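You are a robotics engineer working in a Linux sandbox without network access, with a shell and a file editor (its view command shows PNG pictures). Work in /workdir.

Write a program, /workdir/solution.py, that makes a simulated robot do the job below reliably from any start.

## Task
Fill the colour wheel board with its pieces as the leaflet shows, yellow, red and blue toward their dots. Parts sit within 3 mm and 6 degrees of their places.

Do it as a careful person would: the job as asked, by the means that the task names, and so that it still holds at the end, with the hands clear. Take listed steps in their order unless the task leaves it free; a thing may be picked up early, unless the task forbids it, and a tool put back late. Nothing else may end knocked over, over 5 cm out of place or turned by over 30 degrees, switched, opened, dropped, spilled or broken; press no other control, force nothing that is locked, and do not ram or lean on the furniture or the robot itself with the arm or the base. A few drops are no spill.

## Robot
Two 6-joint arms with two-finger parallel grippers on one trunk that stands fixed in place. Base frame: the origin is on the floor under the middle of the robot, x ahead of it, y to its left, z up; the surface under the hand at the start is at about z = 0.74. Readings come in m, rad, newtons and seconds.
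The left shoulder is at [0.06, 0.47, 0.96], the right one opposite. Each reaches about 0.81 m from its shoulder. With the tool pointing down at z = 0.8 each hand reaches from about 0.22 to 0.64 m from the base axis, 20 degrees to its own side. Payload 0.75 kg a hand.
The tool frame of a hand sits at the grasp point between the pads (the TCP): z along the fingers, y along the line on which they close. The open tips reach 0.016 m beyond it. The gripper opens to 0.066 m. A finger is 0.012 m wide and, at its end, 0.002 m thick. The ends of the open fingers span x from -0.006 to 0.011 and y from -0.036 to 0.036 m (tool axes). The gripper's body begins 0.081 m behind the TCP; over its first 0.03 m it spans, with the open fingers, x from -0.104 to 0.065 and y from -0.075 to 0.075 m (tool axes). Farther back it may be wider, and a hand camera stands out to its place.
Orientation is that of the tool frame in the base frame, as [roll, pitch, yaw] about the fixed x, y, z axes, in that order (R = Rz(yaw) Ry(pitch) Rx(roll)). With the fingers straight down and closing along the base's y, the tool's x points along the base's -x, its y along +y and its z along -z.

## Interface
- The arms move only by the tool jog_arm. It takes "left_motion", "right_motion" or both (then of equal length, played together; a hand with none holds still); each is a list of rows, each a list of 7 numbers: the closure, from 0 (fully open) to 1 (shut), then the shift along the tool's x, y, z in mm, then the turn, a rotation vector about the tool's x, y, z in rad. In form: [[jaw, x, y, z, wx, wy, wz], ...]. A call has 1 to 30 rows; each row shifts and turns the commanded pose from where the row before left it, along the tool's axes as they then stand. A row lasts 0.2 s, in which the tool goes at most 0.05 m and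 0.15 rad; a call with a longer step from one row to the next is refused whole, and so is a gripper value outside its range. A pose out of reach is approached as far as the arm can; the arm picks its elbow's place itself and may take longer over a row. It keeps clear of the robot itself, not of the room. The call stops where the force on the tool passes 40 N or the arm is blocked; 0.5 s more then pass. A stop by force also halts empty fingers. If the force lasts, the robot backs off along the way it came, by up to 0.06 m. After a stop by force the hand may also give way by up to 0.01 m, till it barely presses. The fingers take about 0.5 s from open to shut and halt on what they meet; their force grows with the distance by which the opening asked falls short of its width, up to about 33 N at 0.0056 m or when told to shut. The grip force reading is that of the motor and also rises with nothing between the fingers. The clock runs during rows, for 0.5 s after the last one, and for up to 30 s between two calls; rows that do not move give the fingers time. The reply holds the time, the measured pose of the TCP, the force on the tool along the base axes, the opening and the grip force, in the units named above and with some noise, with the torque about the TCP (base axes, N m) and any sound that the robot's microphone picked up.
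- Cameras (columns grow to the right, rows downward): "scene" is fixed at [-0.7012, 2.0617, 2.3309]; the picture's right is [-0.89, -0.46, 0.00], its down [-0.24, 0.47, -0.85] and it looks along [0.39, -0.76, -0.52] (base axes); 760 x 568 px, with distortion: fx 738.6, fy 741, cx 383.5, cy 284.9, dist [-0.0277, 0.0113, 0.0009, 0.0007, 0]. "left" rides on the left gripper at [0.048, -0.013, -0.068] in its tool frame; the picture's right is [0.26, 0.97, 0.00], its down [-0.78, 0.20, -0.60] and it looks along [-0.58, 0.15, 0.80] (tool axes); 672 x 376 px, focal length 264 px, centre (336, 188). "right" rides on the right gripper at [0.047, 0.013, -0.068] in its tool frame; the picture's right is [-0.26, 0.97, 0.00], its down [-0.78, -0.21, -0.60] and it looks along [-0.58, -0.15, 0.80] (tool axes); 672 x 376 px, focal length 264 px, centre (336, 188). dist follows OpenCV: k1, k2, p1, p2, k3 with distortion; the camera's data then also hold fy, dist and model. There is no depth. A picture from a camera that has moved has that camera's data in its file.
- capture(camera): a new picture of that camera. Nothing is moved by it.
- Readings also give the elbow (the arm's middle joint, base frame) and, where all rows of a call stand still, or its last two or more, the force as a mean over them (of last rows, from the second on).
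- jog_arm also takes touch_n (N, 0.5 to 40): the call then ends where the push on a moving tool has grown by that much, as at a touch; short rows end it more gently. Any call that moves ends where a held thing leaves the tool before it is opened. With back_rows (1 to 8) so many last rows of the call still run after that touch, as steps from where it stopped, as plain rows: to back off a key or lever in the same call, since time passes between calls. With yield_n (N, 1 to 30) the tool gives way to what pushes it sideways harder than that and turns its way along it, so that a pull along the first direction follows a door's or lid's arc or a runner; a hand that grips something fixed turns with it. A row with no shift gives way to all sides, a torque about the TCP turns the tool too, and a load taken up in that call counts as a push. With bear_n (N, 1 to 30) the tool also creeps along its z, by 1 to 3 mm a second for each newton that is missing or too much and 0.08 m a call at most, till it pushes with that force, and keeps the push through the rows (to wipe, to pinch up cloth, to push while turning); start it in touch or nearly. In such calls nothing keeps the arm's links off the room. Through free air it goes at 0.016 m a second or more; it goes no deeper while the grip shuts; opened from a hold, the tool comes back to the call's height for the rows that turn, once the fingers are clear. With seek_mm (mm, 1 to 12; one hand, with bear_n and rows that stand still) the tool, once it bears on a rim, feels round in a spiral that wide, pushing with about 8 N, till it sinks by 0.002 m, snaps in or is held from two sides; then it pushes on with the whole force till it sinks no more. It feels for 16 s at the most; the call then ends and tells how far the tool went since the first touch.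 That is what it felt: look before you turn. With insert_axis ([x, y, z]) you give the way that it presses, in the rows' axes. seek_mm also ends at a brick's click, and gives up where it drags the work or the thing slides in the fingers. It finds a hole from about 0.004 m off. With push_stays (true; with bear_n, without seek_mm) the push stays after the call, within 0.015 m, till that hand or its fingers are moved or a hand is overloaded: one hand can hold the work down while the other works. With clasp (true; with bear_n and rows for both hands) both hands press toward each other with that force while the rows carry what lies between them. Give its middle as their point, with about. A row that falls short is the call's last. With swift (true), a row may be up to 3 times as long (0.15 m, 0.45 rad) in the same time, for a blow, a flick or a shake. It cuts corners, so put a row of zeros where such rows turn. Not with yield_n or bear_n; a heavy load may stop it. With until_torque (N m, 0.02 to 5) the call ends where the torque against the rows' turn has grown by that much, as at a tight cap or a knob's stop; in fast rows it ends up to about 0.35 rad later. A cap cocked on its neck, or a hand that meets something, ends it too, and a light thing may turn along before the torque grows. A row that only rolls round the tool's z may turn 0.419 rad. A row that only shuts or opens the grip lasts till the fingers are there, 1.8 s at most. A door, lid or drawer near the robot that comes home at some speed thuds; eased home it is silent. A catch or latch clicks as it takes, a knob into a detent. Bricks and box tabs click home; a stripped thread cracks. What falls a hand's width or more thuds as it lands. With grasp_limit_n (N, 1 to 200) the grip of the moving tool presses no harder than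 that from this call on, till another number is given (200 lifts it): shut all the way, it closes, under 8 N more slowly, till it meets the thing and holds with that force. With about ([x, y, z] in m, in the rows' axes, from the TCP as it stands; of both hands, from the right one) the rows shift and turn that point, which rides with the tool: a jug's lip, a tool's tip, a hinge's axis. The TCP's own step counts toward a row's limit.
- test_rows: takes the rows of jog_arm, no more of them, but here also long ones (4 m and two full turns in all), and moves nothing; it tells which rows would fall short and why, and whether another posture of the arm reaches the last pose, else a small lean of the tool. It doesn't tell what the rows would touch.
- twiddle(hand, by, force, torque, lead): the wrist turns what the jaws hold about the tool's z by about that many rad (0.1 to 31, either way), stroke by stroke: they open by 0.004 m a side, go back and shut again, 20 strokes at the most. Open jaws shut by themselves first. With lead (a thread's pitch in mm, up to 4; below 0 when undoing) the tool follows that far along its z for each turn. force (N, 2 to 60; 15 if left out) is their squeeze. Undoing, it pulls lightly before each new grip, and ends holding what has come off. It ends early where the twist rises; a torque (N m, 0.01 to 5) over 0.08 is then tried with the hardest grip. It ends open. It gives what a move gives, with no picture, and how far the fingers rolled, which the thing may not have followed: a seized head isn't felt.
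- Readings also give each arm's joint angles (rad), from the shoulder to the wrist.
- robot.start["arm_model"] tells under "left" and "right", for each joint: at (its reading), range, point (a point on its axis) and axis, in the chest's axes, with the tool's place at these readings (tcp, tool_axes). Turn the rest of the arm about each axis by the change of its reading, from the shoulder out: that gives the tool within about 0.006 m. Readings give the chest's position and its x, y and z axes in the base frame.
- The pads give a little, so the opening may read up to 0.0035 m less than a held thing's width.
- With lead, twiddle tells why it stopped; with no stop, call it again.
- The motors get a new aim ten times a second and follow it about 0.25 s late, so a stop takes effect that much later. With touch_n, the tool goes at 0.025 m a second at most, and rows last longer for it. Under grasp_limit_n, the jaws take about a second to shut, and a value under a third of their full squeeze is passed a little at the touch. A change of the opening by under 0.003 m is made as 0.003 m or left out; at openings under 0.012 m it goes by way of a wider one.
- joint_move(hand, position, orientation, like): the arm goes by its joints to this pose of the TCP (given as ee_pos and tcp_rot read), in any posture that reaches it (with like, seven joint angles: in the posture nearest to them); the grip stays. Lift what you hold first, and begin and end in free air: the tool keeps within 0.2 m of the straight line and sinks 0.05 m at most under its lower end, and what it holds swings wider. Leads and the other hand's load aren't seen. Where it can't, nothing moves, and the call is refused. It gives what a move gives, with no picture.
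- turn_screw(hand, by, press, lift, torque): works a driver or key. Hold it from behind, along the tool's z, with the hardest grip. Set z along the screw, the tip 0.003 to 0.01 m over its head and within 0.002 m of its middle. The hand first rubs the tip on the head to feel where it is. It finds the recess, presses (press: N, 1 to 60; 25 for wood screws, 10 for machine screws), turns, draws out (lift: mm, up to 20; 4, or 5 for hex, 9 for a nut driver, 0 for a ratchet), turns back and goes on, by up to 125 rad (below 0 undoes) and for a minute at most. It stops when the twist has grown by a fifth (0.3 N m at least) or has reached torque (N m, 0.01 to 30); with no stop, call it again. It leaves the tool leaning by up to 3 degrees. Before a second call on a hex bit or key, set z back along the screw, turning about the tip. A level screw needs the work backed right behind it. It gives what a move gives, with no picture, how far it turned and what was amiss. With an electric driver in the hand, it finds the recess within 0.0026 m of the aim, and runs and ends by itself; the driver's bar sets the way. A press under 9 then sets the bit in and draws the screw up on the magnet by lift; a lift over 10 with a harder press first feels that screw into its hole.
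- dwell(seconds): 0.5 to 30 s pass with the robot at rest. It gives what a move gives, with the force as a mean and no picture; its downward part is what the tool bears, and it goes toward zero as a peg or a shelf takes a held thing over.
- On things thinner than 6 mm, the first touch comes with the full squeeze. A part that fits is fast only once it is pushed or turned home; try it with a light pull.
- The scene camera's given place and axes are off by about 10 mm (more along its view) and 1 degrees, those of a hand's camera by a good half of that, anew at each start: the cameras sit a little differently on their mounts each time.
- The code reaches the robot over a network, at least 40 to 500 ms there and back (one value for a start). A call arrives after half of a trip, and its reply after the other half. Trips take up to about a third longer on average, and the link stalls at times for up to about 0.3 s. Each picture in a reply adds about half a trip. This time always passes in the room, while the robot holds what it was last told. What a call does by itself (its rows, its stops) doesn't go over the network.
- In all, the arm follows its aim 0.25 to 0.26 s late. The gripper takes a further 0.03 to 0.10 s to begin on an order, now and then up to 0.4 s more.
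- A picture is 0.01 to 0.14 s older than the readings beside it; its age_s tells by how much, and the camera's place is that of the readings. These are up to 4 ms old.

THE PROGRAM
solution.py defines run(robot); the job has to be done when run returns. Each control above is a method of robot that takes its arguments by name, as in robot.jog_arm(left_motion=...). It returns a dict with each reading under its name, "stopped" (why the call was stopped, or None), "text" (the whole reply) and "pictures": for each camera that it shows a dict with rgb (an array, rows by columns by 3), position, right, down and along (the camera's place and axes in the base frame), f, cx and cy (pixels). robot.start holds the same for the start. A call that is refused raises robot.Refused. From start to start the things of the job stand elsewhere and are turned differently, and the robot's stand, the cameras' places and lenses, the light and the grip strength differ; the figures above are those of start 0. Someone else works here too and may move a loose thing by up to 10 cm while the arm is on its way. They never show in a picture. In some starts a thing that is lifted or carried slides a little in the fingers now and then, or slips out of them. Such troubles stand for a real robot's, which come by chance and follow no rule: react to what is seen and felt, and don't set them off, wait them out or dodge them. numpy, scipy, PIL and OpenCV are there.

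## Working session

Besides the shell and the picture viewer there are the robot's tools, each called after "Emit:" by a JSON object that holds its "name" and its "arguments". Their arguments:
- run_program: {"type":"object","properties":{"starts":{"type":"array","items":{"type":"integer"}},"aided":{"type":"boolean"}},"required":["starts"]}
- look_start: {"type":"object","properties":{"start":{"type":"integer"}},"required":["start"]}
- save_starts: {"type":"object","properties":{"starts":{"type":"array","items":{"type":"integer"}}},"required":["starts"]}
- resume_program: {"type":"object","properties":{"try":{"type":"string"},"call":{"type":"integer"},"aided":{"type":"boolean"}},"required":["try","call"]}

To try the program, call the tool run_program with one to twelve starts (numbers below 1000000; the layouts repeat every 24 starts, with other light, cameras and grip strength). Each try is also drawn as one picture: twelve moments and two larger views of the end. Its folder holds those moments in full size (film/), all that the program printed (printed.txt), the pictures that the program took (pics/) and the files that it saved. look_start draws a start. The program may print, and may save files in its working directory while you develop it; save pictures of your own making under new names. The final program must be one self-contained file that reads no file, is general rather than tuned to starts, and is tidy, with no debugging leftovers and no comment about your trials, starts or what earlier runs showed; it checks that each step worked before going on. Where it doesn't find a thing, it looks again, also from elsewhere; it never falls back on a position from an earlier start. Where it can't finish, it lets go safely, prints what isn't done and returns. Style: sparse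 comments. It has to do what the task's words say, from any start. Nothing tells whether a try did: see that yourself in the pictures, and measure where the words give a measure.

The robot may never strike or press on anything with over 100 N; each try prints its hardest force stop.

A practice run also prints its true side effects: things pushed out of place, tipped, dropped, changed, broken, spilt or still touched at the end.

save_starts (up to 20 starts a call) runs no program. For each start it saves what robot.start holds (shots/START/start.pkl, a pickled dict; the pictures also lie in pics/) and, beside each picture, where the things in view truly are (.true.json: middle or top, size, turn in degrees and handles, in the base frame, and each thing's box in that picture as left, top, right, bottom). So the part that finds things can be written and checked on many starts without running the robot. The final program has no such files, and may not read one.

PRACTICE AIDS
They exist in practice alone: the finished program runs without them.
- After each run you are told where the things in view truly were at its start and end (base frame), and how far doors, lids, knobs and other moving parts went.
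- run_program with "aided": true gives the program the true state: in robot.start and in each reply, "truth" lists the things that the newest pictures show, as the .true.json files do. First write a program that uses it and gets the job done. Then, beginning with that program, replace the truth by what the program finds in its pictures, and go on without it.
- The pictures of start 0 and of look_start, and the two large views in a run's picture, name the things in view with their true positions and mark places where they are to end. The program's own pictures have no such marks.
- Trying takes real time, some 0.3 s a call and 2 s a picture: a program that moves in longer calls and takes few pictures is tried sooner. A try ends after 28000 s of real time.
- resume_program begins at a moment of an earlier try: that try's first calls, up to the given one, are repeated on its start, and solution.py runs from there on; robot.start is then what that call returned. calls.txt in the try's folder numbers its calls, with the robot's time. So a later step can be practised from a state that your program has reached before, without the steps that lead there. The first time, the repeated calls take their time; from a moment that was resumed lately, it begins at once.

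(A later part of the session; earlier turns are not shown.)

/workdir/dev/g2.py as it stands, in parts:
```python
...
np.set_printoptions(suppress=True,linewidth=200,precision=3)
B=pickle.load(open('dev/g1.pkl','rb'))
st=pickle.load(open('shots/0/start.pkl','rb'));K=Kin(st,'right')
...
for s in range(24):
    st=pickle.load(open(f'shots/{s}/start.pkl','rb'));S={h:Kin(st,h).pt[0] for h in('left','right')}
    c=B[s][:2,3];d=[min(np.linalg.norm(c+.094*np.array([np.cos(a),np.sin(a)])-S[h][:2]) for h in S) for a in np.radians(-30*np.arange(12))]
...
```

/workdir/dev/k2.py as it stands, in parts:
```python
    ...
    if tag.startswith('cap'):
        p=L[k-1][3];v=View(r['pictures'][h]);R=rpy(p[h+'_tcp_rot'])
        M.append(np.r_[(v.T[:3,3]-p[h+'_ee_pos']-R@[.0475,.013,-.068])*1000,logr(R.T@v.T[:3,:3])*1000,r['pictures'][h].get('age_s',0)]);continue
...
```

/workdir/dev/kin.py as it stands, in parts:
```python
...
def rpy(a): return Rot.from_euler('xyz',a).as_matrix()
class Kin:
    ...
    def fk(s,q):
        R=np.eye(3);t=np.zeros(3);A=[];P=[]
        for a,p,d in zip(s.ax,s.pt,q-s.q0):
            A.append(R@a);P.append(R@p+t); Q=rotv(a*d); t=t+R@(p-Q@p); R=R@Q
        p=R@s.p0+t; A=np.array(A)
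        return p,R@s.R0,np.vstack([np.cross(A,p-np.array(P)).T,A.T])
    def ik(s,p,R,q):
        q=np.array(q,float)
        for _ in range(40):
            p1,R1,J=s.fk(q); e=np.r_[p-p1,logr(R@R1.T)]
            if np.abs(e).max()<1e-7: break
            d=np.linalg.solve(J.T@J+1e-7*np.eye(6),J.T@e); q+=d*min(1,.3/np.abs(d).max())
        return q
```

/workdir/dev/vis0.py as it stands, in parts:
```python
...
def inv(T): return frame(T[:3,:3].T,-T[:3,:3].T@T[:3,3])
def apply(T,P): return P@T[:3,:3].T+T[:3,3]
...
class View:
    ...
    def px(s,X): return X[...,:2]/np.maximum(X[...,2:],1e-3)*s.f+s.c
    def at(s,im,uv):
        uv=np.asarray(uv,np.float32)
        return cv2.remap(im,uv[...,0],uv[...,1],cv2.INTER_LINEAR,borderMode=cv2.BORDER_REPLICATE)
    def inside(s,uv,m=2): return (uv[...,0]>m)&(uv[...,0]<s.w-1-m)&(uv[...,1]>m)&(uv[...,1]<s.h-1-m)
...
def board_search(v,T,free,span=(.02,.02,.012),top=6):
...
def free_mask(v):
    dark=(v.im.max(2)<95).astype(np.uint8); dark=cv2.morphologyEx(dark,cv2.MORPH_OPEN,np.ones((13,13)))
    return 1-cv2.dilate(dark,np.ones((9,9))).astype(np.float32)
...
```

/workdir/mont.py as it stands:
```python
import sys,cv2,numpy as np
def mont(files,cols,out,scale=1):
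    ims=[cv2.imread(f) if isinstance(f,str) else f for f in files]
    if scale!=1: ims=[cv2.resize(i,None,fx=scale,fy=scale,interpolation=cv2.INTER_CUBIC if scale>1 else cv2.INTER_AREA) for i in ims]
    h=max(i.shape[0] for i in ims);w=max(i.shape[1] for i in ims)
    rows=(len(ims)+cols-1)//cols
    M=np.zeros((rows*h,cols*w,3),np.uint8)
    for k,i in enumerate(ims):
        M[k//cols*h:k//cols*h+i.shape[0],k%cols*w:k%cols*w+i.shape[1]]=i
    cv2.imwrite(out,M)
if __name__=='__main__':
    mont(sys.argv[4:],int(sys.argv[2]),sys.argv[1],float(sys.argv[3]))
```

```bash
cd /workdir; cut -c1-200 runs/007_start0/printed.txt | grep -v '^go right [3-9]' | sed -e 's/right [0-9]* \[[^]]*\] q-cmd//' | awk '{a[NR]=$0} END{for(i=1;i<=NR;i++){ if(a[i]!~/^t/ || a[i+2]!~/^t/) print a[i]}}'
```

```text
11:32:05
go left 6 [0.65 0.03 1.73 0.   1.38 0.65] q-cmd [ 5. 13.  7.  3. -9.  8.] [0.3486, 0.2476, 0.9935] tilt 0.7 None [10.1, -7.8, 2.0] 1.9 1.2
go  [ 2. -7. -4.  8. -4.  3.] [0.5622, -0.5179, 0.8643] tilt -0.4 None [3.5, -0.1, 4.3] 7.5 4.4
t30  [ 4. -5. -8.  6. 13.  3.] [0.5622, -0.5175, 0.7578] tilt -30.5 None [-1.6, -0.3, 5.1] 24.1 17.0
go  [ 2. -2. 13.  5. -8. -2.] [0.5585, -0.5178, 0.8579] tilt -40.2 None [-15.3, 5.6, -0.3] 28.0 20.0
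t40  [  2. -20.   8.  11.  18.   3.] [0.56, -0.5167, 0.7559] tilt -40.9 None [-25.0, 5.1, 18.7] 34.5 24.9
go  [ -2. -24.  -2.   9.  27.  12.] [0.5586, -0.5189, 0.8754] tilt -45.8 None [-12.6, 5.0, -1.6] 38.9 28.1
t45  [ -3. -47.  13.  12.  30.   6.] [0.5608, -0.519, 0.7972] tilt -46.0 None [-3.0, 0.4, 3.2] 41.4 30.4
go  [ -0. -37.  16.   9.  19.  12.] [0.5571, -0.518, 0.8769] tilt -50.6 None [-12.3, 6.4, -0.4] 44.3 33.0
go  [ -1. -41.   7.  10.  35.  11.] [0.5582, -0.5183, 0.8528] tilt -51.0 None [-9.9, 3.5, 2.5] 45.5 33.8
t50  [ -3. -42.   7.  11.  36.  12.] [0.5584, -0.5188, 0.8466] tilt -51.0 None [-10.5, 3.2, 3.7] 46.5 35.2
go  [-3. -2. 10. 14. 24.  5.] [0.5552, -0.5174, 0.8626] tilt -51.6 None [-2.3, 1.4, -6.0] 47.8 35.9
go  [ -1. -43.  15.  11.  22.  13.] [0.558, -0.5187, 0.8812] tilt -60.7 None [-16.5, 8.3, 1.1] 49.0 36.6
go  [ -1. -38.   7.  16.  35.  15.] [0.5589, -0.5185, 0.8528] tilt -61.3 None [-14.7, 6.4, 3.4] 50.2 37.4
t60  [ -1. -39.   8.  16.  32.   9.] [0.5597, -0.5189, 0.8465] tilt -61.2 None [-6.1, 2.6, 2.9] 51.2 38.1
go  [-1.  7. -4. 16. 27. 13.] [0.5574, -0.5182, 0.8622] tilt -61.7 None [-2.9, 2.0, -5.7] 52.4 39.6
go  [  4. -35.  -1.  10.  21.  27.] [0.5608, -0.5184, 0.8808] tilt -70.3 None [-15.3, 7.4, 3.4] 53.6 40.3
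go  [  2. -42.  11.  20.  29.  18.] [0.5602, -0.5179, 0.8536] tilt -71.2 None [-15.5, 6.9, 3.7] 54.9 41.1
t70  [  2. -38.   7.  19.  30.  18.] [0.5605, -0.5183, 0.8461] tilt -71.3 None [-15.8, 7.1, 4.9] 55.9 42.2
go  [ 2.  1. -6. 15. 21. 11.] [0.5596, -0.5182, 0.8656] tilt -71.3 None [15.4, -7.9, -5.8] 57.1 43.1
go  [-12. -36.  -7.  19.  25. -21.] [0.5574, -0.5221, 0.9404] tilt -1.1 None [-15.3, 2.2, -3.5] 60.8 46.0
go  [ -4. -28. -30.   9.  49.   0.] [0.562, -0.5203, 0.8848] tilt 25.6 None [6.3, -2.0, 3.6] 64.0 48.0
go  [ -3. -25.  -4.   7.  32.  10.] [0.5579, -0.5191, 0.8754] tilt 30.6 None [-12.1, 3.9, -1.7] 68.9 52.1
go  [ -5. -28. -13.  10.  38.   9.] [0.559, -0.5196, 0.8798] tilt 35.8 None [-16.6, 5.2, -1.6] 73.8 56.7
t-35  [ -5. -43.  -6.  12.  41.   2.] [0.5626, -0.5199, 0.7989] tilt 35.8 None [4.5, -0.8, 3.2] 76.2 58.8
go  [ -5. -24. -13.  12.  37.  14.] [0.5595, -0.5202, 0.8782] tilt 40.8 None [-14.9, 6.5, -1.3] 78.7 61.6
go  [ -5. -33. -27.  13.  44.  14.] [0.5633, -0.5211, 0.8567] tilt 40.6 None [4.2, -1.9, 4.7] 79.9 62.5
t-40  [ -5. -35. -20.  12.  42.   9.] [0.5631, -0.521, 0.8493] tilt 40.6 None [4.5, -2.0, 4.4] 80.9 63.3
go  [ -5.  11. -11.  16.  32.   5.] [0.557, -0.5189, 0.8606] tilt 41.7 None [-3.0, 1.9, -5.6] 82.8 65.2
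go  [ -1. -27.  -6.  10.  29.  14.] [0.5594, -0.5192, 0.878] tilt 45.5 None [-15.5, 5.2, -1.0] 83.8 66.8
go  [ -2. -41. -14.  15.  40.  11.] [0.5625, -0.5198, 0.8578] tilt 45.6 None [5.2, -2.4, 4.3] 85.0 67.9
t-45  [ -2. -40. -13.  14.  39.  11.] [0.5625, -0.52, 0.8503] tilt 45.6 None [4.4, -1.8, 4.6] 86.0 68.9
go  [-2.  8. -8. 15. 31.  9.] [0.557, -0.5185, 0.8624] tilt 46.6 None [-3.3, 1.3, -5.8] 87.2 70.0
go  [ -1. -34.  -8.  13.  31.  18.] [0.5603, -0.5193, 0.8817] tilt 50.6 None [-16.8, 7.6, 1.7] 88.2 70.8
go  [ -2. -34. -14.  19.  37.  14.] [0.5626, -0.5195, 0.856] tilt 50.9 None [0.2, -0.3, 2.9] 89.5 72.3
t-50  [ -2. -33. -11.  19.  39.  15.] [0.5618, -0.5192, 0.8478] tilt 51.1 None [-9.1, 3.4, 3.0] 90.5 73.2
go  [ -2.   8. -15.  17.  36.  14.] [0.5577, -0.5186, 0.8646] tilt 51.8 None [-4.0, 2.7, -6.3] 91.9 74.1
go  [  0. -37.  -1.  16.  25.  22.] [0.5602, -0.5188, 0.8823] tilt 60.6 None [-17.8, 8.9, 1.6] 93.1 74.9
go  [  0. -36.  -1.  25.  38.  19.] [0.5603, -0.5183, 0.8547] tilt 61.4 None [-16.0, 8.1, 3.3] 94.3 75.7
t-60  [  0. -40.   1.  24.  33.  17.] [0.5612, -0.5185, 0.8488] tilt 61.2 None [-8.5, 4.1, 3.3] 95.5 77.7
go  [ 0.  7. -9. 18. 21.  8.] [0.5594, -0.5185, 0.8636] tilt 61.5 None [15.6, -6.8, -5.8] 96.7 78.7
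go  [-11. -21. -23.  16.  46. -11.] [0.4497, -0.4019, 0.9147] tilt 0.3 None [11.8, 2.1, -0.1] 100.2 81.6
time: 101.5
left_ee_pos: [0.347, 0.2494, 0.9948]
left_tcp_rot: [-3.14, -0.004, -3.138]
left_contact_force: [1.2, -0.2, -0.6]
left_wrist_torque: [-0.01, 0.03, 0.0]
left_grip_width: 0.0659
left_grasp_force: 0.2
left_joint angles: [0.653, 0.033, 0.0, 1.751, 0.005, 1.361, 0.656]
left_elbow: [0.115, 0.42
[0.4466, -0.3026, 0.9138] [-3.138, -0.01, -3.138] 101.5
go  [-3.  6. 14.  2. -4. -3.] [0.4471, -0.3023, 0.9144] tilt 0.8 None [-11.3, -5.5, -1.2] 102.5 84.3
go  [-1. 26. 12.  2. -3. -2.] [0.4464, -0.3013, 0.9252] tilt 2.0 None [-4.4, -2.6, -5.2] 103.5 85.3
go  [ -1.   8. -13.   2.  13.  -2.] [0.4507, -0.2999, 0.9208] tilt 0.4 None [2.3, 2.1, 5.7] 104.5 86.1
time: 105.6
left_ee_pos: [0.347, 0.2494, 0.9948]
left_tcp_rot: [-3.14, -0.004, -3.138]
left_contact_force: [0.4, -0.6, 0.2]
left_wrist_torque: [0.01, -0.01, 0.03]
left_grip_width: 0.0659
left_grasp_force: 0.0
left_joint angles: [0.653, 0.033, 0.0, 1.751, 0.005, 1.361, 0.656]
left_elbow: [0.115, 0.42
[0.4496, -0.3003, 0.8992] [-3.14, -0.007, 3.14] 105.6
go  [-1.  6. -2.  2.  6. -2.] [0.4498, -0.3004, 0.8983] tilt 0.5 None [2.0, 1.6, 4.7] 106.7 88.9
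go  [-1. 31. 17.  2. -8. -2.] [0.4453, -0.3024, 0.9026] tilt 2.1 None [-4.6, -1.6, -6.1] 107.7 90.0
go  [-3.  6. -5.  2.  9. -2.] [0.4498, -0.3003, 0.8995] tilt 0.5 None [3.5, 0.6, 5.0] 108.7 91.0
time: 109.8
left_ee_pos: [0.347, 0.2494, 0.9948]
left_tcp_rot: [-3.14, -0.004, -3.138]
left_contact_force: [-0.7, -1.0, -0.4]
left_wrist_torque: [-0.03, 0.01, 0.01]
left_grip_width: 0.0659
left_grasp_force: 0.1
left_joint angles: [0.653, 0.033, 0.0, 1.751, 0.005, 1.361, 0.656]
left_elbow: [0.115, 0.
[0.4458, -0.3023, 0.9038] [-3.128, -0.037, 3.14] 109.8
go  [-1. 31. 12.  2. -3. -2.] [0.4461, -0.3021, 0.9042] tilt 2.1 None [0.6, -0.3, -4.0] 110.8 92.9
go  [-1. 40. 14.  2. -7. -2.] [0.4461, -0.3018, 0.9188] tilt 2.6 None [-1.8, -1.2, -6.7] 111.8 93.9
go  [-1. 18. -7.  2.  8. -2.] [0.4499, -0.3003, 0.9144] tilt 1.1 None [6.3, 2.3, 3.0] 112.9 95.6
```

```bash
cd /workdir; cut -c1-230 runs/007_start0/printed.txt | sed -n 3,42p | sed -e 's/right [0-9]* \[[^]]*\] q-cmd//'; python3 - <<'E'
import pickle
L=pickle.load(open('/workdir/runs/007_start0/log.pkl','rb'))
for l in L:
    if l[3].get('stopped'): print(l[3]['stopped'])
E
cat runs/007_start0/calls.txt | sed -n 26,34p | cut -c1-400
```

```text
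go  [  4. -17.  32.   5. -10.   2.] [0.5547, -0.5167, 0.9194] tilt 0.2 None [-15.5, 2.3, -3.0] 4.5 2.7
go  [ 2. -7. -4.  8. -4.  3.] [0.5622, -0.5179, 0.8643] tilt -0.4 None [3.5, -0.1, 4.3] 7.5 4.4
go  [  2.  -5. -12.   8.  11.  -0.] [0.563, -0.5182, 0.7853] tilt -0.4 None [3.7, 0.0, 3.3] 9.0 6.3
t0  [  2.  -0. -13.   8.  12.  -0.] [0.5621, -0.5181, 0.7765] tilt -0.4 None [-1.6, -0.5, 3.4] 10.0 7.0
t0  [  2.  -6. -12.   8.  12.  -0.] [0.5633, -0.5183, 0.7717] tilt -0.4 None [3.5, 0.6, 3.9] 11.0 7.6
t0  [  2.  -3. -12.   8.  10.  -0.] [0.5629, -0.5182, 0.7634] tilt -0.4 None [4.0, -1.0, 3.5] 12.1 8.2
t0  [  2.  -4. -10.   8.  14.  -0.] [0.5622, -0.518, 0.7567] tilt -0.4 None [-1.7, 0.2, 4.4] 13.1 8.8
t0  [  2. -18.  -9.   8.  21.  -0.] [0.5628, -0.5183, 0.7562] tilt -0.4 None [-6.4, 1.0, 12.7] 14.1 10.4
t0  [  2. -31.  -7.   8.  31.  -0.] [0.5635, -0.5187, 0.7558] tilt -0.4 None [-16.1, 2.2, 22.7] 15.1 11.0
go  [ 1. 35. -4.  8.  8. -0.] [0.5554, -0.5178, 0.8433] tilt -0.5 None [-2.7, 0.8, -5.6] 16.9 12.1
go  [ 4. -5.  6. -0. -1.  3.] [0.5591, -0.5181, 0.8609] tilt -30.0 None [-15.1, 4.7, -0.8] 18.6 13.0
go  [  4.  -4. -17.   5.  17.  10.] [0.5636, -0.518, 0.787] tilt -30.4 None [1.7, -0.7, 2.8] 20.0 14.5
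t30  [  4.  -4. -14.   6.  14.   7.] [0.5637, -0.5178, 0.7798] tilt -30.4 None [3.0, -2.0, 3.9] 21.0 15.1
t30  [  4.  -2. -12.   6.  13.   6.] [0.5629, -0.5176, 0.7715] tilt -30.4 None [2.2, -0.8, 3.4] 22.0 15.8
t30  [  4.   1. -10.   5.  12.   2.] [0.5619, -0.5174, 0.7625] tilt -30.5 None [-2.5, 0.7, 3.2] 23.1 16.4
t30  [ 4. -5. -8.  6. 13.  3.] [0.5622, -0.5175, 0.7578] tilt -30.5 None [-1.6, -0.3, 5.1] 24.1 17.0
t30  [  2. -18.  -4.   8.  21.   3.] [0.5627, -0.5177, 0.7574] tilt -30.7 None [-7.4, -0.1, 13.9] 25.1 18.4
go  [  2.  41.  13.  13. -10. -11.] [0.5552, -0.5165, 0.8379] tilt -31.0 None [-3.0, 0.9, -6.1] 26.7 19.3
go  [ 2. -2. 13.  5. -8. -2.] [0.5585, -0.5178, 0.8579] tilt -40.2 None [-15.3, 5.6, -0.3] 28.0 20.0
go  [ 2. -3.  2.  7.  4. -1.] [0.5605, -0.5177, 0.7826] tilt -40.4 None [-2.3, 0.1, 3.5] 29.4 20.9
t40  [2. 1. 4. 8. 3. 0.] [0.5591, -0.5169, 0.7729] tilt -40.6 None [-13.0, 3.4, 4.0] 30.5 22.3
t40  [ 2. -3.  6.  7.  7.  1.] [0.5585, -0.5167, 0.7674] tilt -40.6 None [-12.5, 4.3, 4.7] 31.5 23.0
t40  [ 2. -1.  7.  9.  5. -2.] [0.5584, -0.5164, 0.7591] tilt -40.6 None [-13.8, 4.1, 4.3] 32.5 23.6
t40  [ 2. -9.  9.  9.  8. -2.] [0.5591, -0.5166, 0.7565] tilt -40.6 None [-15.2, 4.7, 9.3] 33.5 24.3
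t40  [  2. -20.   8.  11.  18.   3.] [0.56, -0.5167, 0.7559] tilt -40.9 None [-25.0, 5.1, 18.7] 34.5 24.9
t40  [ -1. -34.  11.  12.  36.   6.] [0.559, -0.5169, 0.7563] tilt -41.4 stopped in row 1 (right hand): the force on the tool passed its limit at 40 N (the readings are from after
go  [ -3.   7. -10.  15.  36.   8.] [0.5566, -0.5175, 0.8628] tilt -41.7 None [-2.7, 1.6, -5.6] 37.8 27.5
go  [ -2. -24.  -2.   9.  27.  12.] [0.5586, -0.5189, 0.8754] tilt -45.8 None [-12.6, 5.0, -1.6] 38.9 28.1
go  [ -3. -44.   8.  12.  29.   3.] [0.5618, -0.5193, 0.8041] tilt -45.9 None [2.7, -1.6, 3.4] 40.3 29.1
t45  [ -3. -47.  13.  12.  30.   6.] [0.5608, -0.519, 0.7972] tilt -46.0 None [-3.0, 0.4, 3.2] 41.4 30.4
go  [-3. -2. 14. 19. 19. -2.] [0.5555, -0.5165, 0.8614] tilt -46.7 None [-0.3, 0.1, -5.5] 43.2 32.5
go  [ -0. -37.  16.   9.  19.  12.] [0.5571, -0.518, 0.8769] tilt -50.6 None [-12.3, 6.4, -0.4] 44.3 33.0
go  [ -1. -41.   7.  10.  35.  11.] [0.5582, -0.5183, 0.8528] tilt -51.0 None [-9.9, 3.5, 2.5] 45.5 33.8
t50  [ -3. -42.   7.  11.  36.  12.] [0.5584, -0.5188, 0.8466] tilt -51.0 None [-10.5, 3.2, 3.7] 46.5 35.2
go  [-3. -2. 10. 14. 24.  5.] [0.5552, -0.5174, 0.8626] tilt -51.6 None [-2.3, 1.4, -6.0] 47.8 35.9
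go  [ -1. -43.  15.  11.  22.  13.] [0.558, -0.5187, 0.8812] tilt -60.7 None [-16.5, 8.3, 1.1] 49.0 36.6
go  [ -1. -38.   7.  16.  35.  15.] [0.5589, -0.5185, 0.8528] tilt -61.3 None [-14.7, 6.4, 3.4] 50.2 37.4
t60  [ -1. -39.   8.  16.  32.   9.] [0.5597, -0.5189, 0.8465] tilt -61.2 None [-6.1, 2.6, 2.9] 51.2 38.1
go  [-1.  7. -4. 16. 27. 13.] [0.5574, -0.5182, 0.8622] tilt -61.7 None [-2.9, 2.0, -5.7] 52.4 39.6
go  [  4. -35.  -1.  10.  21.  27.] [0.5608, -0.5184, 0.8808] tilt -70.3 None [-15.3, 7.4, 3.4] 53.6 40.3
stopped in row 1 (right hand): the force on the tool passed its limit at 40 N (the readings are from after the stop); the commanded pose is now the measured one
26 34.5 s jog_arm
27 36.0 s jog_arm
28 37.8 s jog_arm
29 38.9 s jog_arm
30 40.3 s jog_arm
31 41.4 s jog_arm
32 41.7 s capture
33 43.2 s jog_arm
34 44.3 s jog_arm
```

```bash
cd /workdir; cat > dev/k3.py <<'E'
import sys;sys.path.insert(0,'dev');sys.path.insert(0,'.')
from vis0 import *; import pickle
np.set_printoptions(suppress=True,linewidth=200,precision=2)
for run,sel in(('005_start0',lambda t,k:t[:2] in('j1','j2','j4') or t[:2]=='j0'),('007_start0',lambda t,k:2<k<28)):
  L=pickle.load(open(f'runs/{run}/log.pkl','rb'));h='right';K=Kin(L[0][3],h)
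  for k,(tag,hh,qc,r) in enumerate(L):
    if hh!=h or not sel(tag,k): continue
    q=np.array(r[h+'_joint angles'])[K.idx];q2=K.ik(np.array(r[h+'_ee_pos']),rpy(r[h+'_tcp_rot']),q);p,R,J=K.fk(q)
    print(tag.ljust(6),np.round((qc-q2)*1000,1),J.T@np.r_[r[h+'_contact_force'],r[h+'_wrist_torque']],np.round((q2-q)*1000,1))
E
python3 dev/k3.py
```

```text
j0_1   [  0.7   2.4  12.9   5.1 -12.9  -5.6] [ 0.19 -0.84  0.24  0.13  0.57  0.  ] [-0.6  0.7 -1.1  0.6  2.1  0.9]
j0_2   [-1.2  4.1  6.2  9.7 -3.7 -6.3] [-0.03 -1.74 -1.59  0.06 -0.32  0.02] [ 0.3 -0.9  2.6 -0.1 -2.1 -0.4]
j0_3   [-1.1  2.6  6.1 11.2 -3.5 -9.9] [0.46 0.2  2.18 0.23 1.43 0.01] [-0.7 -1.4  0.7 -0.6 -0.3  2.2]
j0_4   [-0.8  1.2  7.5  9.7 -4.9 -9. ] [-0.59 -1.51 -1.34 -0.14 -0.36  0.02] [-0.1 -0.1  1.3  0.9 -0.9 -0.8]
j0_5   [ 3.2  0.4  8.3  6.6 -7.7 -4.7] [-0.04  0.16  1.4  -0.08  0.8   0.  ] [-0.1  0.8 -1.6  1.   1.9 -2. ]
j0_6   [ 0.9  0.7  6.9 12.  -6.  -8.2] [ 0.07 -1.45 -1.93  0.03 -0.74 -0.04] [ 0.2 -1.6  1.8 -1.3 -1.8  1.4]
j0_5   [-4.   0.3  6.6 10.4 -6.7 -6.5] [ 0.12 -1.52 -1.89  0.11 -0.64  0.02] [-0.9 -1.2  0.2  0.2  0.9 -0.3]
j0_4   [-2.8 -0.1  6.6 10.4 -6.3 -6.3] [ 0.06 -1.21 -1.53 -0.08 -0.51 -0.03] [-0.1 -0.7 -1.9  0.2  0.5 -0.5]
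j0_3   [-4.6  1.3  1.1 11.2 -0.1 -4.5] [-0.04 -1.57 -2.66 -0.07 -1.23  0.04] [-0.2 -2.2  2.7 -1.6 -0.7 -0.3]
j0_2   [-5.7  0.1  1.2  9.7 -0.3 -3.9] [-0.04 -1.54 -2.55 -0.07 -1.2  -0.01] [-0.2 -0.9  0.6 -0.1  1.5 -0.9]
j0_1   [-3.7 -0.8  2.1  8.1 -1.8 -4.4] [-0.31 -1.02 -1.16 -0.2  -0.41 -0.02] [-1.1 -0.1 -2.3 -0.5  3.  -0.4]
j0_0   [-2.1  0.9 -1.   6.6  1.1 -4.3] [ 0.08 -1.27 -1.42 -0.04 -0.5  -0.01] [ 0.2 -1.8  0.8  1.   0.1 -0.5]
j0_-1  [-3.4  0.8 -1.1 11.2 -0.1 -6.4] [ 0.04  0.19  0.92  0.06  0.52 -0.02] [ 0.5 -1.6  0.9 -0.6  1.3 -0.4]
j0_-2  [-3.   0.3 -1.2  8.1  0.5 -2.8] [ 0.37 -0.64 -0.16  0.04  0.13 -0.05] [-0.9 -1.1 -1.  -0.5  0.7  0. ]
j0_-3  [-4.3 -0.2 -0.   8.1 -0.2 -3.1] [-0.44  0.38  2.35 -0.22  1.5   0.  ] [ 0.4 -0.6 -2.2 -0.5  1.4  0.3]
j0_-4  [-1.4  0.  -0.4  5.1 -0.  -2. ] [ 0.51  0.19  1.35  0.12  1.03 -0.03] [-0.5 -0.8 -1.8  0.6  1.2 -0.8]
j0_-5  [-3.6  1.3 -3.1  9.7  2.8 -4. ] [0.17 1.06 3.18 0.17 1.91 0.06] [-0.3 -2.1  2.9 -0.1 -1.6 -0.7]
j0_-6  [-1.4  0.3 -0.9  7.4  0.9 -3.9] [-0.3   0.75  2.1  -0.15  1.3  -0.01] [ 0.5 -1.1  0.7  0.2  0.3 -0.8]
j0_-3  [ 4.5 -0.8  0.8  5.1 -0.4 -1.1] [ 0.17  0.4   2.29 -0.01  1.62 -0.02] [-0.4  0.  -1.   0.6 -0.4  0.3]
j0_0   [ 3.2 -0.1 -0.5  7.4  0.9 -3.3] [-0.24 -0.58  0.06 -0.07  0.3  -0.02] [-0.1 -0.7  2.3  2.2 -1.7 -1.4]
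j1_1   [ 1.5  5.1  0.2  9.7  4.5 -5.9] [-0.11 -2.35 -2.46  0.   -0.73  0.01] [-0.4 -1.9  1.6 -0.1  0.7 -0.8]
j1_2   [ 0.4  3.5 -0.1 11.2 -1.8 -5.6] [-0.26  1.46  4.33 -0.14  2.6  -0.05] [-0.3 -1.4 -0.2 -1.6  0.  -1.1]
j1_3   [ 0.1  6.8  0.6 11.2  0.2 -5.9] [ 0.17 -1.42  0.01 -0.01  0.85 -0.03] [-0.   0.3  1.2 -1.6 -1.  -0.8]
j1_4   [ 0.7  8.2  0.1 11.2  1.1 -5.4] [ 0.02 -0.93  0.53  0.07  0.96  0.01] [-0.6 -1.   1.7 -0.6  0.1 -1.4]
j1_5   [ 0.1  5.  -0.5  6.6  2.4 -5. ] [ 0.06 -0.28  1.5   0.05  1.12  0.04] [-0.   0.1  2.3  1.1 -3.2 -1.8]
j1_6   [ 0.3  7.1  1.4  7.2 -0.5 -8. ] [-0.13 -1.62 -0.68 -0.01  0.38  0.02] [-0.2  0.1  0.4  0.4 -0.3  1.3]
j1_5   [ 0.5  1.3 -0.2  7.2  0.8 -7.9] [-0.19  0.54  2.39 -0.05  1.42  0.03] [-0.3 -2.1 -0.1  0.4  0.4  1.1]
j1_4   [ 0.4 -4.5 -0.1  6.7 -1.4 -0.5] [-0.02  0.99  2.47  0.01  1.45  0.01] [-0.3 -2.3  1.9 -1.1 -0.4  0.8]
j1_3   [  0.9 -11.3   1.7   5.9  -4.6   0.4] [0.29 2.3  4.17 0.18 2.12 0.05] [ 0.2 -1.5  0.1 -0.3  0.8 -0.1]
j1_2   [  0.6 -16.9   1.9   7.5  -3.9   1.4] [0.39 1.56 2.69 0.23 1.3  0.03] [-0.5 -2.   1.9  0.1  0.1 -1.2]
j1_1   [  0.6 -22.7   3.1  10.6  -6.6   0.2] [-0.49  0.84 -0.94 -0.13 -0.89 -0.  ] [-0.5 -2.1  1.7 -1.  -1.2  0. ]
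j1_0   [  0.6 -28.    2.4   9.   -5.3  -1.2] [-0.34  1.16 -0.51 -0.18 -0.96 -0.01] [-0.5 -0.9  2.4  0.6 -0.5  0.4]
j1_-1  [  0.5 -34.1   5.2   8.2  -7.2  -1. ] [ 0.07  0.58 -2.43  0.01 -1.97 -0.01] [-0.4 -0.8 -0.4  1.4  1.5  0.2]
j1_-2  [  0.4 -35.5   4.8   9.7  -7.2  -1.8] [ 0.6   2.35 -0.02  0.21 -1.14 -0.02] [-0.3 -0.3 -0.1 -0.1 -0.6  1. ]
j1_-3  [  0.7 -35.1   3.9   7.4  -6.3  -0.6] [ 0.08  1.6  -0.82 -0.02 -1.38  0.  ] [-0.5 -0.7  0.8  2.2 -1.5 -0.2]
j1_-4  [  0.2 -37.7   4.2   9.7  -6.5  -1.9] [ 0.07  1.81 -0.81  0.01 -1.33 -0.02] [-0.1 -1.1  0.6 -0.1 -1.3  1.2]
j1_-5  [  0.4 -35.2   5.6   9.7  -6.5  -1.8] [ 0.49  0.35 -2.69  0.26 -2.07  0.04] [-0.3 -0.6 -0.8 -0.   0.7  1. ]
j1_-6  [  0.4 -37.2   4.7   8.9  -4.6  -1.5] [-0.01  2.22  0.31 -0.05 -0.88 -0.02] [-0.3 -1.6  0.1  0.7 -1.2  0.7]
j1_-3  [  0.8 -19.3   6.4   8.9  -6.2  -1.1] [0.68 1.18 0.8  0.31 0.2  0.04] [-0.7  0.5 -1.6  0.7  0.4  0.3]
j1_0   [ 2.6  0.   4.3  8.1 -4.7  1. ] [ 0.5  -0.36  0.9   0.16  1.03  0.03] [-1.5 -0.8  0.5  1.5 -1.1 -0.8]
j2_1   [ 2.5 -1.4 11.1  9.7 -5.5  0.3] [-0.19 -0.54  0.29 -0.01  0.25  0.  ] [ 0.6 -1.4 -0.4 -0.   1.7 -0.1]
j2_2   [ 3.  -1.   4.3  9.  -2.3  1.1] [-0.21 -2.02 -2.95 -0.01 -1.26  0.01] [-1.9 -1.8  2.5  0.7 -1.5 -0.9]
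j2_3   [ 2.8 -2.3 10.6  5.1 -3.4  1.2] [-0.22 -1.48 -2.17 -0.14 -1.12 -0.02] [ 0.4 -0.5 -0.8  0.5  1.6 -0.9]
j2_4   [ 2.2 -1.8  4.2  6.7 -1.4 -0.8] [-0.12 -2.14 -3.27  0.02 -1.51  0.04] [ 0.9 -1.   0.6  1.  -0.4  1. ]
j2_5   [ 2.3 -2.1  9.5  8.3 -4.7  0.8] [-0.17 -0.29 -0.07 -0.   -0.13 -0.01] [ 0.8 -0.8 -0.7 -0.6  0.9 -0.6]
j2_6   [ 2.6 -2.7  2.8  8.3 -1.3  1.1] [-0.1  -1.81 -3.08  0.04 -1.41  0.01] [ 0.5 -0.2  0.  -0.7 -0.5 -0.9]
j2_5   [ 2.6 -3.8 -2.7  8.3 -3.5  1.2] [-0.21 -0.18  0.31 -0.    0.24  0.03] [ 0.5  0.9 -2.5 -0.7  2.7 -1. ]
j2_4   [ 2.6 -2.8 -2.6  8.3 -4.9  1.1] [-0.45  1.58  3.32 -0.13  1.79  0.01] [-1.5 -0.   0.4 -0.7  1.1 -0.9]
j2_3   [  2.6  -2.4   0.7   8.3 -10.3   1.1] [-0.45  2.01  4.75 -0.14  2.7   0.  ] [-1.5 -0.4  0.1 -0.6  1.5 -0.9]
j2_2   [ 2.5 -2.5 -1.3  9.  -7.8  0.6] [-0.22  0.1   1.19 -0.08  1.1  -0.04] [-1.4 -0.3  1.1  0.6  0.  -0.4]
j2_1   [ 2.3 -2.1 -4.2  9.  -8.7  0.5] [ 0.1   2.28  4.55  0.05  2.4  -0.02] [-1.2 -0.7  1.9  0.6 -0.1 -0.2]
j2_0   [ 2.2 -2.8 -7.7  9.  -7.6  0.3] [-0.37  2.51  4.33 -0.09  2.29 -0.01] [-1.1 -0.  -0.5  0.7 -0.2 -1.1]
j2_-1  [ 0.4 -3.5 -4.  11.2 -8.8 -3.6] [-0.27  2.26  4.35  0.04  2.31  0.02] [ 0.7  0.6 -0.2 -0.6  1.   0.8]
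j2_-2  [-1.1 -2.5 -8.8 11.2 -8.2 -5.1] [ 0.19  1.66  3.64  0.14  2.21 -0.  ] [ 1.2 -0.3  0.6 -0.6  0.4  0.3]
j2_-3  [ -0.4  -2.  -10.2   5.8  -6.8  -2.3] [-0.42  1.91  3.87 -0.16  2.3   0.01] [ 0.6 -0.8  1.  -0.2 -1.  -2.5]
j2_-4  [-0.6 -2.3 -7.2  7.4 -7.2 -4. ] [ 0.33  2.28  4.41  0.18  2.44 -0.02] [ 0.7 -0.5  1.   0.3 -0.6  1.2]
j2_-5  [-0.3 -2.7 -8.8  8.  -8.9 -3.9] [ 0.58  1.85  3.13  0.24  1.86 -0.01] [ 0.4 -0.1 -0.5 -0.4  1.1 -0.9]
j2_-6  [-0.5 -1.5 -3.6  8.  -8.6 -4. ] [-0.27  1.65  3.38 -0.03  2.02  0.  ] [ 0.6 -1.3  2.4  1.6 -0.2  1.2]
j2_-3  [-0.7 -2.4  7.9  5.7 -6.2 -2.2] [ 0.24 -1.35 -2.    0.02 -1.1  -0.02] [ 0.8 -0.4  1.9 -0.1 -1.6 -0.6]
j2_0   [-0.4 -2.2 10.1  5.1 -5.6 -3. ] [-0.26 -1.3  -2.56 -0.08 -1.45  0.02] [ 0.6 -1.7  1.7  0.6 -2.2  0.2]
j4_1   [ 1.2 -5.1  5.7  9.7 -3.5 -3.1] [-0.19 -1.24 -2.34 -0.11 -1.43  0.03] [-0.1  1.2 -1.9 -0.   1.7  0.4]
j4_2   [ 2.5 -3.6  2.5  6.6 -2.9 -0.4] [ 0.54  0.27  1.36  0.12  0.75 -0.02] [ 0.6 -0.3  1.3 -1.   0.1  0.7]
j4_3   [ 3.2 -4.   2.8  5.1  1.7  0.9] [ 0.71 -0.92 -2.58  0.18 -1.71  0.03] [-0.1  0.1  1.   0.5  0.5 -0.6]
j4_4   [ 3.2 -4.8  2.3  8.2 -5.  -0.3] [-0.54  1.22  3.15 -0.23  1.74 -0.03] [-0.1  0.9 -0.5  1.5  0.2  0.5]
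j4_5   [ 3.  -4.9  2.8  8.1  0.5 -0.4] [-0.29 -0.16 -0.45 -0.1  -0.32 -0.03] [ 0.1  1.   1.   1.5 -0.3  0.7]
j4_6   [ 3.  -4.2  4.4  4.4 -7.8  1.4] [ 0.06  1.82  3.97 -0.04  2.15 -0.02] [ 0.1  0.3  0.4 -0.8  1.  -1.2]
j4_5   [  2.6  -4.6   6.    5.9 -13.5   0.3] [0.04 0.1  0.17 0.06 0.29 0.03] [ 0.5  0.7 -1.2 -2.2  0.7 -0. ]
j4_4   [ 3.3 -4.9  6.4  5.9 -9.8  0.9] [ 0.33 -0.98 -1.22  0.21 -0.33  0.03] [-0.2 -1.  -1.6 -0.3  2.  -0.7]
j4_3   [  2.8  -3.4   3.8   5.8 -11.8  -0.8] [0.31 0.97 3.3  0.19 2.19 0.02] [ 0.3 -2.4  1.  -0.2 -0.   0.1]
j4_2   [ 1.9 -4.7  5.3  7.3 -6.7 -2.4] [-0.35 -0.58 -0.77 -0.09 -0.16 -0.  ] [-0.8 -1.1  1.5 -1.7 -1.1  1.7]
j4_1   [  2.2  -4.4   4.4   6.6 -10.   -1.9] [ 0.39 -1.16 -1.64  0.16 -0.6   0.01] [-1.1 -1.4  0.4 -1.   0.2  1.1]
j4_0   [  2.2  -5.    5.1   6.6 -16.1  -1.9] [-0.2   0.1   1.1  -0.09  1.04 -0.02] [-1.1 -0.8 -0.4  1.   0.3  1.1]
j4_-1  [  2.2  -5.4   4.9   6.6 -11.6  -2. ] [-0.79 -0.69 -1.03 -0.23 -0.32  0.04] [-1.1 -0.4 -0.1  1.  -0.2 -0.8]
j4_-2  [ 1.9 -5.3  5.   8.2 -6.5 -2.9] [-0.27 -1.96 -3.37 -0.08 -1.6  -0.  ] [-0.8 -0.6 -0.2  1.5 -0.3  0.1]
j4_-3  [  1.6  -6.    5.7   8.9 -11.7  -3.5] [-0.03 -1.16 -1.87  0.03 -0.77  0.04] [-0.5  0.2 -0.9  0.7  1.9  0.7]
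j4_-4  [ 1.8 -4.6  2.2  8.8 -5.7 -3.3] [-0.02 -1.94 -3.46  0.03 -1.71  0.01] [-0.7 -1.2  1.5  0.8  0.9  0.5]
j4_-5  [  1.8  -4.9   2.1   8.8 -11.2  -3.3] [-0.14 -1.18 -1.58 -0.04 -0.59 -0.03] [-0.7 -0.9  1.7  0.8  0.4  0.5]
j4_-6  [ 1.5 -4.3  0.1 10.4 -4.5 -4.1] [-0.27 -1.56 -3.01 -0.02 -1.5  -0.  ] [-0.4 -1.5  1.7  0.2 -0.3  1.4]
j4_-3  [ 1.1 -3.4 -4.7  7.3  8.9 -3.4] [ 0.28 -1.5  -3.26  0.04 -2.1   0.02] [-0.  -2.4  2.5 -1.7 -0.7  0.6]
j4_0   [ 1.9 -6.9 -0.8  6.6 -4.1 -2.2] [ 0.11  1.    1.52  0.03  0.58 -0.01] [-0.8  1.  -2.4  1.   3.3 -0.5]
go     [-1.7  8.6 -0.2 -7.9  6.  -3.3] [ 0.09 -2.18 -1.96  0.11 -0.38  0.03] [ 0.1 -1.3  3.8  0.1 -2.4  0.3]
go     [ -1.3   4.   12.9  -8.3 -12.4   0.6] [ 0.16 -2.01 -1.85  0.1  -0.43  0.02] [-0.3  0.8 -1.1  0.4  1.4 -0.3]
t0     [ -1.4   1.1  11.6  -8.3 -12.5   0.6] [-0.36 -1.12  0.01 -0.05  0.62  0.03] [-0.2 -1.   1.5  0.4  0.9 -0.4]
t0     [ -1.2   5.   12.7  -8.5 -12.3   1. ] [ 0.49 -2.27 -1.89  0.15 -0.35 -0.02] [-0.4  0.6 -0.8  0.6  0.3 -0.8]
t0     [ -1.3   2.8  12.1  -8.5 -11.4   1. ] [-0.35 -2.21 -2.01 -0.07 -0.46  0.04] [-0.3  0.7 -0.   0.6  1.5 -0.7]
t0     [ -1.6   4.5   9.8  -8.6 -12.9   0.8] [-0.01 -1.52 -0.1   0.03  0.69  0.03] [-0.  -1.  -0.1  0.6 -0.8 -0.5]
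t0     [ -1.1  17.8   9.1  -8.7 -22.5   1.4] [ 0.18 -4.68 -0.34  0.05  1.7   0.01] [-0.5  0.1 -0.3  0.7  1.3 -1.1]
t0     [ -0.4  31.3   8.4  -8.8 -32.3   2.2] [ 0.25 -7.65  0.87  0.08  3.71  0.08] [-1.2 -0.7 -1.2  0.8  0.9 -1.9]
go     [ -0.3 -34.5   1.8  -8.5  -8.2   0.7] [0.23 2.8  2.07 0.14 0.2  0.04] [-0.3 -0.2  1.8  0.7 -0.2 -0.6]
go     [-3.2  3.8 -3.9  0.3 -1.7 -3.1] [ 1.46  1.69  4.53 -0.7   2.72  0.02] [-0.5  1.5 -1.9 -0.3  2.6 -0.1]
go     [ -3.    4.5  15.6  -5.3 -16.2 -10. ] [-0.11 -1.41 -0.96  0.25  0.1   0.  ] [-0.6 -0.9  1.2 -0.2 -0.7 -0.3]
t30    [ -3.3   5.5  12.8  -6.6 -12.9  -7.1] [-0.69 -2.25 -1.75  0.28 -0.17 -0.  ] [-0.4 -1.9  1.1  1.  -1.1  0.3]
t30    [ -3.8   4.2  10.8  -4.9 -12.1  -6.5] [-0.11 -1.84 -1.28  0.3   0.05 -0.02] [ 0.1 -2.3  1.7 -0.8 -0.8  0.3]
t30    [ -3.3   0.4  10.   -5.6 -12.9  -3.5] [ 0.41 -0.77  0.47 -0.01  0.97 -0.01] [-0.4 -0.9  0.4  0.8  0.4  1. ]
t30    [ -2.7   5.8   7.5  -7.2 -13.6  -2. ] [-0.03 -1.93 -0.34  0.13  0.84 -0.03] [-1.  -0.5  0.2  1.3  0.8 -0.6]
t30    [ -1.6  20.2   3.4  -8.4 -20.3  -3.9] [-0.19 -5.1  -0.33  0.29  2.31 -0.01] [-0.1 -1.7  1.   0.5 -0.5  1.3]
go     [ -0.6 -40.4 -11.6 -11.3   9.9   9.7] [ 0.17  3.04  2.11 -0.61 -0.01 -0.04] [-1.  -0.3 -1.2 -1.6 -0.   1.1]
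go     [ -2.    2.2 -13.8  -4.9   7.7   3.1] [ 1.9   1.54  4.36 -0.97  2.72 -0.01] [-0.  -0.5  0.9 -0.3 -0.1 -1.5]
go     [-2.5  4.  -1.5 -6.8 -3.9  1.9] [ 0.13 -1.05  0.21  0.04  0.95  0.01] [ 0.5 -1.1 -0.1  0.3  0.  -1. ]
t40    [-2.6 -0.5 -4.4 -8.3 -3.4  0.1] [ 1.3   0.85  3.75 -0.81  3.03  0.  ] [ 0.6 -0.9  0.2  0.1  0.4 -0.3]
t40    [-2.7  3.8 -7.6 -7.3 -5.4  0.6] [ 1.74  0.54  3.58 -0.57  3.07  0.02] [ 0.7 -1.3  2.   0.4 -1.6 -1.7]
t40    [-3.2  1.5 -8.1 -8.1 -3.1  2.3] [ 1.59  1.05  4.07 -0.81  3.2  -0.01] [ 1.2 -0.8  0.7 -0.6 -1.5 -0. ]
t40    [-2.8 10.1 -8.9 -8.6 -7.8  1. ] [ 1.79 -1.06  3.52 -0.39  3.81  0.  ] [ 0.8 -0.8 -0.  -0.8 -0.1  0.7]
t40    [ -1.5  21.2  -9.3 -11.6 -17.5  -3. ] [ 1.24 -4.07  4.29 -0.56  5.58  0.05] [-0.5 -1.2  1.2  0.5 -0.5  0.5]
t40    [  1.4  33.7 -10.5 -12.  -37.5  -4.7] [-0.9  -1.36  0.71 -0.27  1.06  0.06] [-0.4  0.4 -0.4  0.3  1.7 -0.9]
```

```bash
cd /workdir; cat > dev/k4.py <<'E'
import sys;sys.path.insert(0,'dev');sys.path.insert(0,'.')
from vis0 import *; import pickle
np.set_printoptions(suppress=True,linewidth=200,precision=2)
D=[]
for run,sel in(('005_start0',lambda t,k:2<k<140),('007_start0',lambda t,k:2<k<27),('006_start0',lambda t,k:2<k<19)):
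  L=pickle.load(open(f'runs/{run}/log.pkl','rb'));h='right';K=Kin(L[0][3],h)
  for k,(tag,hh,qc,r) in enumerate(L):
    if r.get('stopped'): break
    if hh!=h or not sel(tag,k) or tag.startswith('cap'): continue
    q=np.array(r[h+'_joint angles'])[K.idx];q2=K.ik(np.array(r[h+'_ee_pos']),rpy(r[h+'_tcp_rot']),q);p,R,J=K.fk(q)
    D.append((tag,qc-(q+q2)/2,J,np.r_[r[h+'_contact_force'],r[h+'_wrist_torque']]))
for tag,e,J,w in D:
    if tag[:2] in('j1','j2','t0','t3','t4','go'): print(tag.ljust(6),np.round(e*1000)[[1,2,4]],w[:3],J[:3].T[[1,2,4]]@w[:3],np.round(J[3:,1]@w[3:],2))
E
python3 dev/k4.py
```

```text
go     [  4.  13. -15.] [2.7 2.8 4. ] [-2.49 -2.33 -0.78] 0.34
j1_1   [4. 1. 5.] [3.9 3.6 4. ] [-2.68 -2.79 -1.06] 0.33
j1_2   [ 3. -0. -2.] [ -9.9 -10.7   0.1] [1.77 4.64 2.91] -0.31
j1_3   [ 7.  1. -0.] [-1.9 -1.5  4.1] [-1.78 -0.35  0.49] 0.36
j1_4   [8. 1. 1.] [-2.6 -2.5  3.2] [-1.16  0.29  0.73] 0.23
j1_5   [5. 1. 1.] [-5.1 -4.8  1.8] [0.01 1.79 1.41] -0.29
j1_6   [ 7.  2. -1.] [ 0.1 -0.2  3.9] [-1.96 -1.02  0.04] 0.34
j1_5   [ 0. -0.  1.] [-6.1 -6.5  0.6] [0.9  2.75 1.78] -0.36
j1_4   [-6.  1. -2.] [-5.6 -5.6 -0.1] [1.12 2.61 1.58] -0.13
j1_3   [-12.   2.  -4.] [-9.1 -8.1 -1.9] [2.6  4.47 2.42] -0.3
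j1_2   [-18.   3.  -4.] [-6.1 -4.9 -1.5] [1.8  2.93 1.54] -0.24
j1_1   [-24.   4.  -7.] [ 5.   3.6 -2.6] [ 0.5  -1.28 -1.23] 0.34
j1_0   [-28.   4.  -6.] [ 3.5  2.5 -3.6] [ 1.26 -0.41 -0.87] -0.09
j1_-1  [-34.   5.  -7.] [ 8.   8.1 -3.5] [ 0.25 -2.76 -2.29] 0.33
j1_-2  [-36.   5.  -7.] [ 2.5  4.1 -6.2] [ 2.53  0.16 -0.97] -0.18
j1_-3  [-35.   4.  -7.] [ 4.5  4.7 -4.9] [ 1.65 -0.77 -1.32] -0.06
j1_-4  [-38.   5.  -7.] [ 5.1  5.2 -5.1] [ 1.67 -0.95 -1.47] 0.14
j1_-5  [-36.   5.  -6.] [ 7.8  9.2 -2.9] [ 0.01 -3.03 -2.41] 0.34
j1_-6  [-38.   5.  -5.] [ 2.2  2.1 -5.6] [ 2.49  0.58 -0.61] -0.27
j1_-3  [-19.   6.  -6.] [-1.3  0.7 -2. ] [1.07 0.69 0.08] 0.11
j1_0   [-0.  5. -5.] [-3.5 -2.   2.1] [-0.61  0.65  0.78] 0.25
j2_1   [-2. 11. -5.] [-1.8 -2.3  1.1] [-0.21  0.62  0.58] -0.33
j2_2   [-2.  6. -3.] [5.9 5.3 2.7] [-2.34 -3.27 -1.58] 0.32
j2_3   [-3. 10. -3.] [4.1 3.4 1.5] [-1.41 -2.11 -1.06] -0.06
j2_4   [-2.  5. -2.] [6.3 6.  2.5] [-2.36 -3.49 -1.73] 0.22
j2_5   [-2.  9. -4.] [-0.4 -0.9  0.2] [0.02 0.24 0.18] -0.31
j2_6   [-3.  3. -2.] [6.4 6.1 2. ] [-2.15 -3.42 -1.75] 0.34
j2_5   [-3. -4. -2.] [-1.  -1.5  0.6] [-0.07  0.42  0.36] -0.11
j2_4   [-3. -2. -4.] [-6.5 -7.7 -1. ] [1.79 3.53 2.  ] -0.21
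j2_3   [ -3.   1. -10.] [ -9.9 -11.1  -0.8] [2.27 5.01 2.96] -0.26
j2_2   [-3. -1. -8.] [-2.4 -3.1  1.4] [-0.22  0.87  0.78] 0.32
j2_1   [-2. -3. -9.] [-9.8 -9.5 -1.8] [2.59 4.86 2.72] -0.32
j2_0   [-3. -8. -8.] [-7.9 -8.9 -2.2] [2.58 4.41 2.37] -0.07
j2_-1  [-3. -4. -8.] [-8.8 -9.4 -1.9] [2.52 4.61 2.57] -0.26
j2_-2  [-3. -9. -8.] [-7.9 -7.3 -0.6] [1.6  3.58 2.15] 0.06
j2_-3  [ -2. -10.  -7.] [-7.3 -8.4 -1. ] [1.83 3.79 2.22] 0.08
j2_-4  [-3. -7. -7.] [-9.6 -8.7 -1.8] [2.43 4.56 2.59] -0.15
j2_-5  [-3. -9. -8.] [-6.5 -4.9 -1.3] [1.6  2.89 1.61] 0.25
j2_-6  [-2. -2. -9.] [-6.7 -7.4 -1. ] [1.63 3.36 2.  ] 0.02
j2_-3  [-3.  9. -7.] [3.1 3.7 1.3] [-1.22 -1.86 -0.97] -0.13
j2_0   [-3. 11. -7.] [5.6 4.9 0.9] [-1.34 -2.59 -1.48] 0.04
go     [8. 2. 5.] [ 3.5 -0.1  4.3] [-2.5  -2.29 -0.71] 0.33
go     [  4.  12. -12.] [3.7 0.  3.3] [-2.31 -2.16 -0.74] 0.3
t0     [  1.  12. -12.] [-1.6 -0.5  3.4] [-1.43 -0.31  0.31] 0.32
t0     [  5.  12. -12.] [3.5 0.6 3.9] [-2.62 -2.23 -0.69] 0.34
t0     [  3.  12. -11.] [ 4.  -1.   3.5] [-2.57 -2.37 -0.82] 0.36
t0     [  4.  10. -13.] [-1.7  0.2  4.4] [-1.87 -0.45  0.34] 0.35
t0     [ 18.   9. -22.] [-6.4  1.  12.7] [-5.1  -0.76  1.28] 0.42
t0     [ 31.   8. -32.] [-16.1   2.2  22.7] [-8.15  0.38  3.22] 0.49
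go     [-35.   3.  -8.] [-2.7  0.8 -5.6] [3.11 2.38 0.51] -0.31
go     [ 5. -5. -0.] [-15.1   4.7  -0.8] [1.96 4.8  3.05] -0.27
go     [  4.  16. -17.] [ 1.7 -0.7  2.8] [-1.71 -1.26 -0.23] 0.29
t30    [  5.  13. -13.] [ 3.  -2.   3.9] [-2.56 -2.05 -0.52] 0.3
t30    [  3.  12. -12.] [ 2.2 -0.8  3.4] [-2.13 -1.57 -0.29] 0.29
t30    [ -0.  10. -13.] [-2.5  0.7  3.2] [-1.07  0.17  0.65] 0.3
t30    [  6.   8. -13.] [-1.6 -0.3  5.1] [-2.23 -0.64  0.49] 0.3
t30    [ 19.   4. -21.] [-7.4 -0.1 13.9] [-5.44 -0.68  1.92] 0.34
go     [-41. -12.  10.] [-3.   0.9 -6.1] [3.35 2.42 0.31] -0.31
go     [  2. -13.   8.] [-15.3   5.6  -0.3] [1.81 4.63 3.07] -0.27
go     [ 3. -2. -4.] [-2.3  0.1  3.5] [-1.31 -0.05  0.63] 0.26
t40    [-1. -4. -3.] [-13.    3.4   4. ] [0.57 3.47 2.69] 0.28
t40    [ 3. -7. -6.] [-12.5   4.3   4.7] [0.27 3.31 2.74] 0.27
t40    [ 1. -8. -4.] [-13.8   4.1   4.3] [0.8  3.83 2.89] 0.24
t40    [10. -9. -8.] [-15.2   4.7   9.3] [-1.28  3.31  3.54] 0.21
t40    [ 21.  -9. -18.] [-25.    5.1  18.7] [-3.93  4.42  5.83] -0.14
go     [ 5. -6.  2.] [-11.4  -9.4   0.2] [1.08 4.52 2.95] -0.22
go     [ 3. -3.  1.] [0.5 1.7 1.7] [-0.94 -0.94 -0.3 ] 0.31
go     [-29.   9.  -4.] [11.   9.6 -1.4] [-0.4  -4.26 -2.92] 0.25
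go     [ 23. -29.  11.] [-16.4   2.2  -3. ] [2.11 5.26 3.31] -0.29
go     [ 7.  9. -8.] [4.3 0.1 5.4] [-3.04 -2.79 -0.86] 0.32
go     [ 10.   7. -10.] [ 3.7 -0.3  4.1] [-2.56 -2.34 -0.75] 0.3
t0     [11.  5. -7.] [ 4.4 -0.1  3.5] [-2.44 -2.43 -0.88] 0.33
t0     [  8.   9. -12.] [ 1.9 -0.5  3.4] [-2.05 -1.56 -0.39] 0.31
t0     [ 9. -0. -6.] [-3.2  0.   3.9] [-1.34  0.2   0.63] 0.23
```

```bash
cd /workdir; cat > dev/g3.py <<'E'
import sys;sys.path.insert(0,'dev');sys.path.insert(0,'.')
from vis0 import *; import pickle,time
from mont import mont
B=pickle.load(open('dev/g1.pkl','rb'));ims=[]
lean=np.radians(float(sys.argv[1]));foot=float(sys.argv[2])
a,b=np.meshgrid(np.arange(.30,-.30,-.00125),np.arange(.33,-.05,-.00125))
P=np.stack([foot+b*np.sin(lean),a,b*np.cos(lean)-.0215],-1)
for s in range(24):
    st=pickle.load(open(f'shots/{s}/start.pkl','rb'));best=(0,)
    o=[]
    for h in('left','right'):
        v=View(st['pictures'][h]);v.free=free_mask(v)
        try: T,q=board_search(v,inv(v.T)@B[s],v.free,(.04,.04,.012),4)
        except Exception: q=0
        im=v.at(v.rgb,v.px(apply(T,P)))[...,::-1]*(v.inside(v.px(apply(T,P)))&(q>.6))[...,None];o.append(im)
    im=np.where((o[0].max(2)>o[1].max(2))[...,None],o[0],o[1]).copy()
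    for y in(-.2,0,.2): x=int((.3-y)/.00125);cv2.line(im,(x,0),(x,400),(0,0,255),1)
    for z in(0,.25): x=int((.33-z)/.00125);cv2.line(im,(0,x),(500,x),(0,0,255),1)
    cv2.putText(im,str(s),(5,20),0,.7,(0,255,0),2);ims.append(im)
mont(ims,4,'v/a.png',1)
E
python3 dev/g3.py 20 .15
```

```text
(no output)
```

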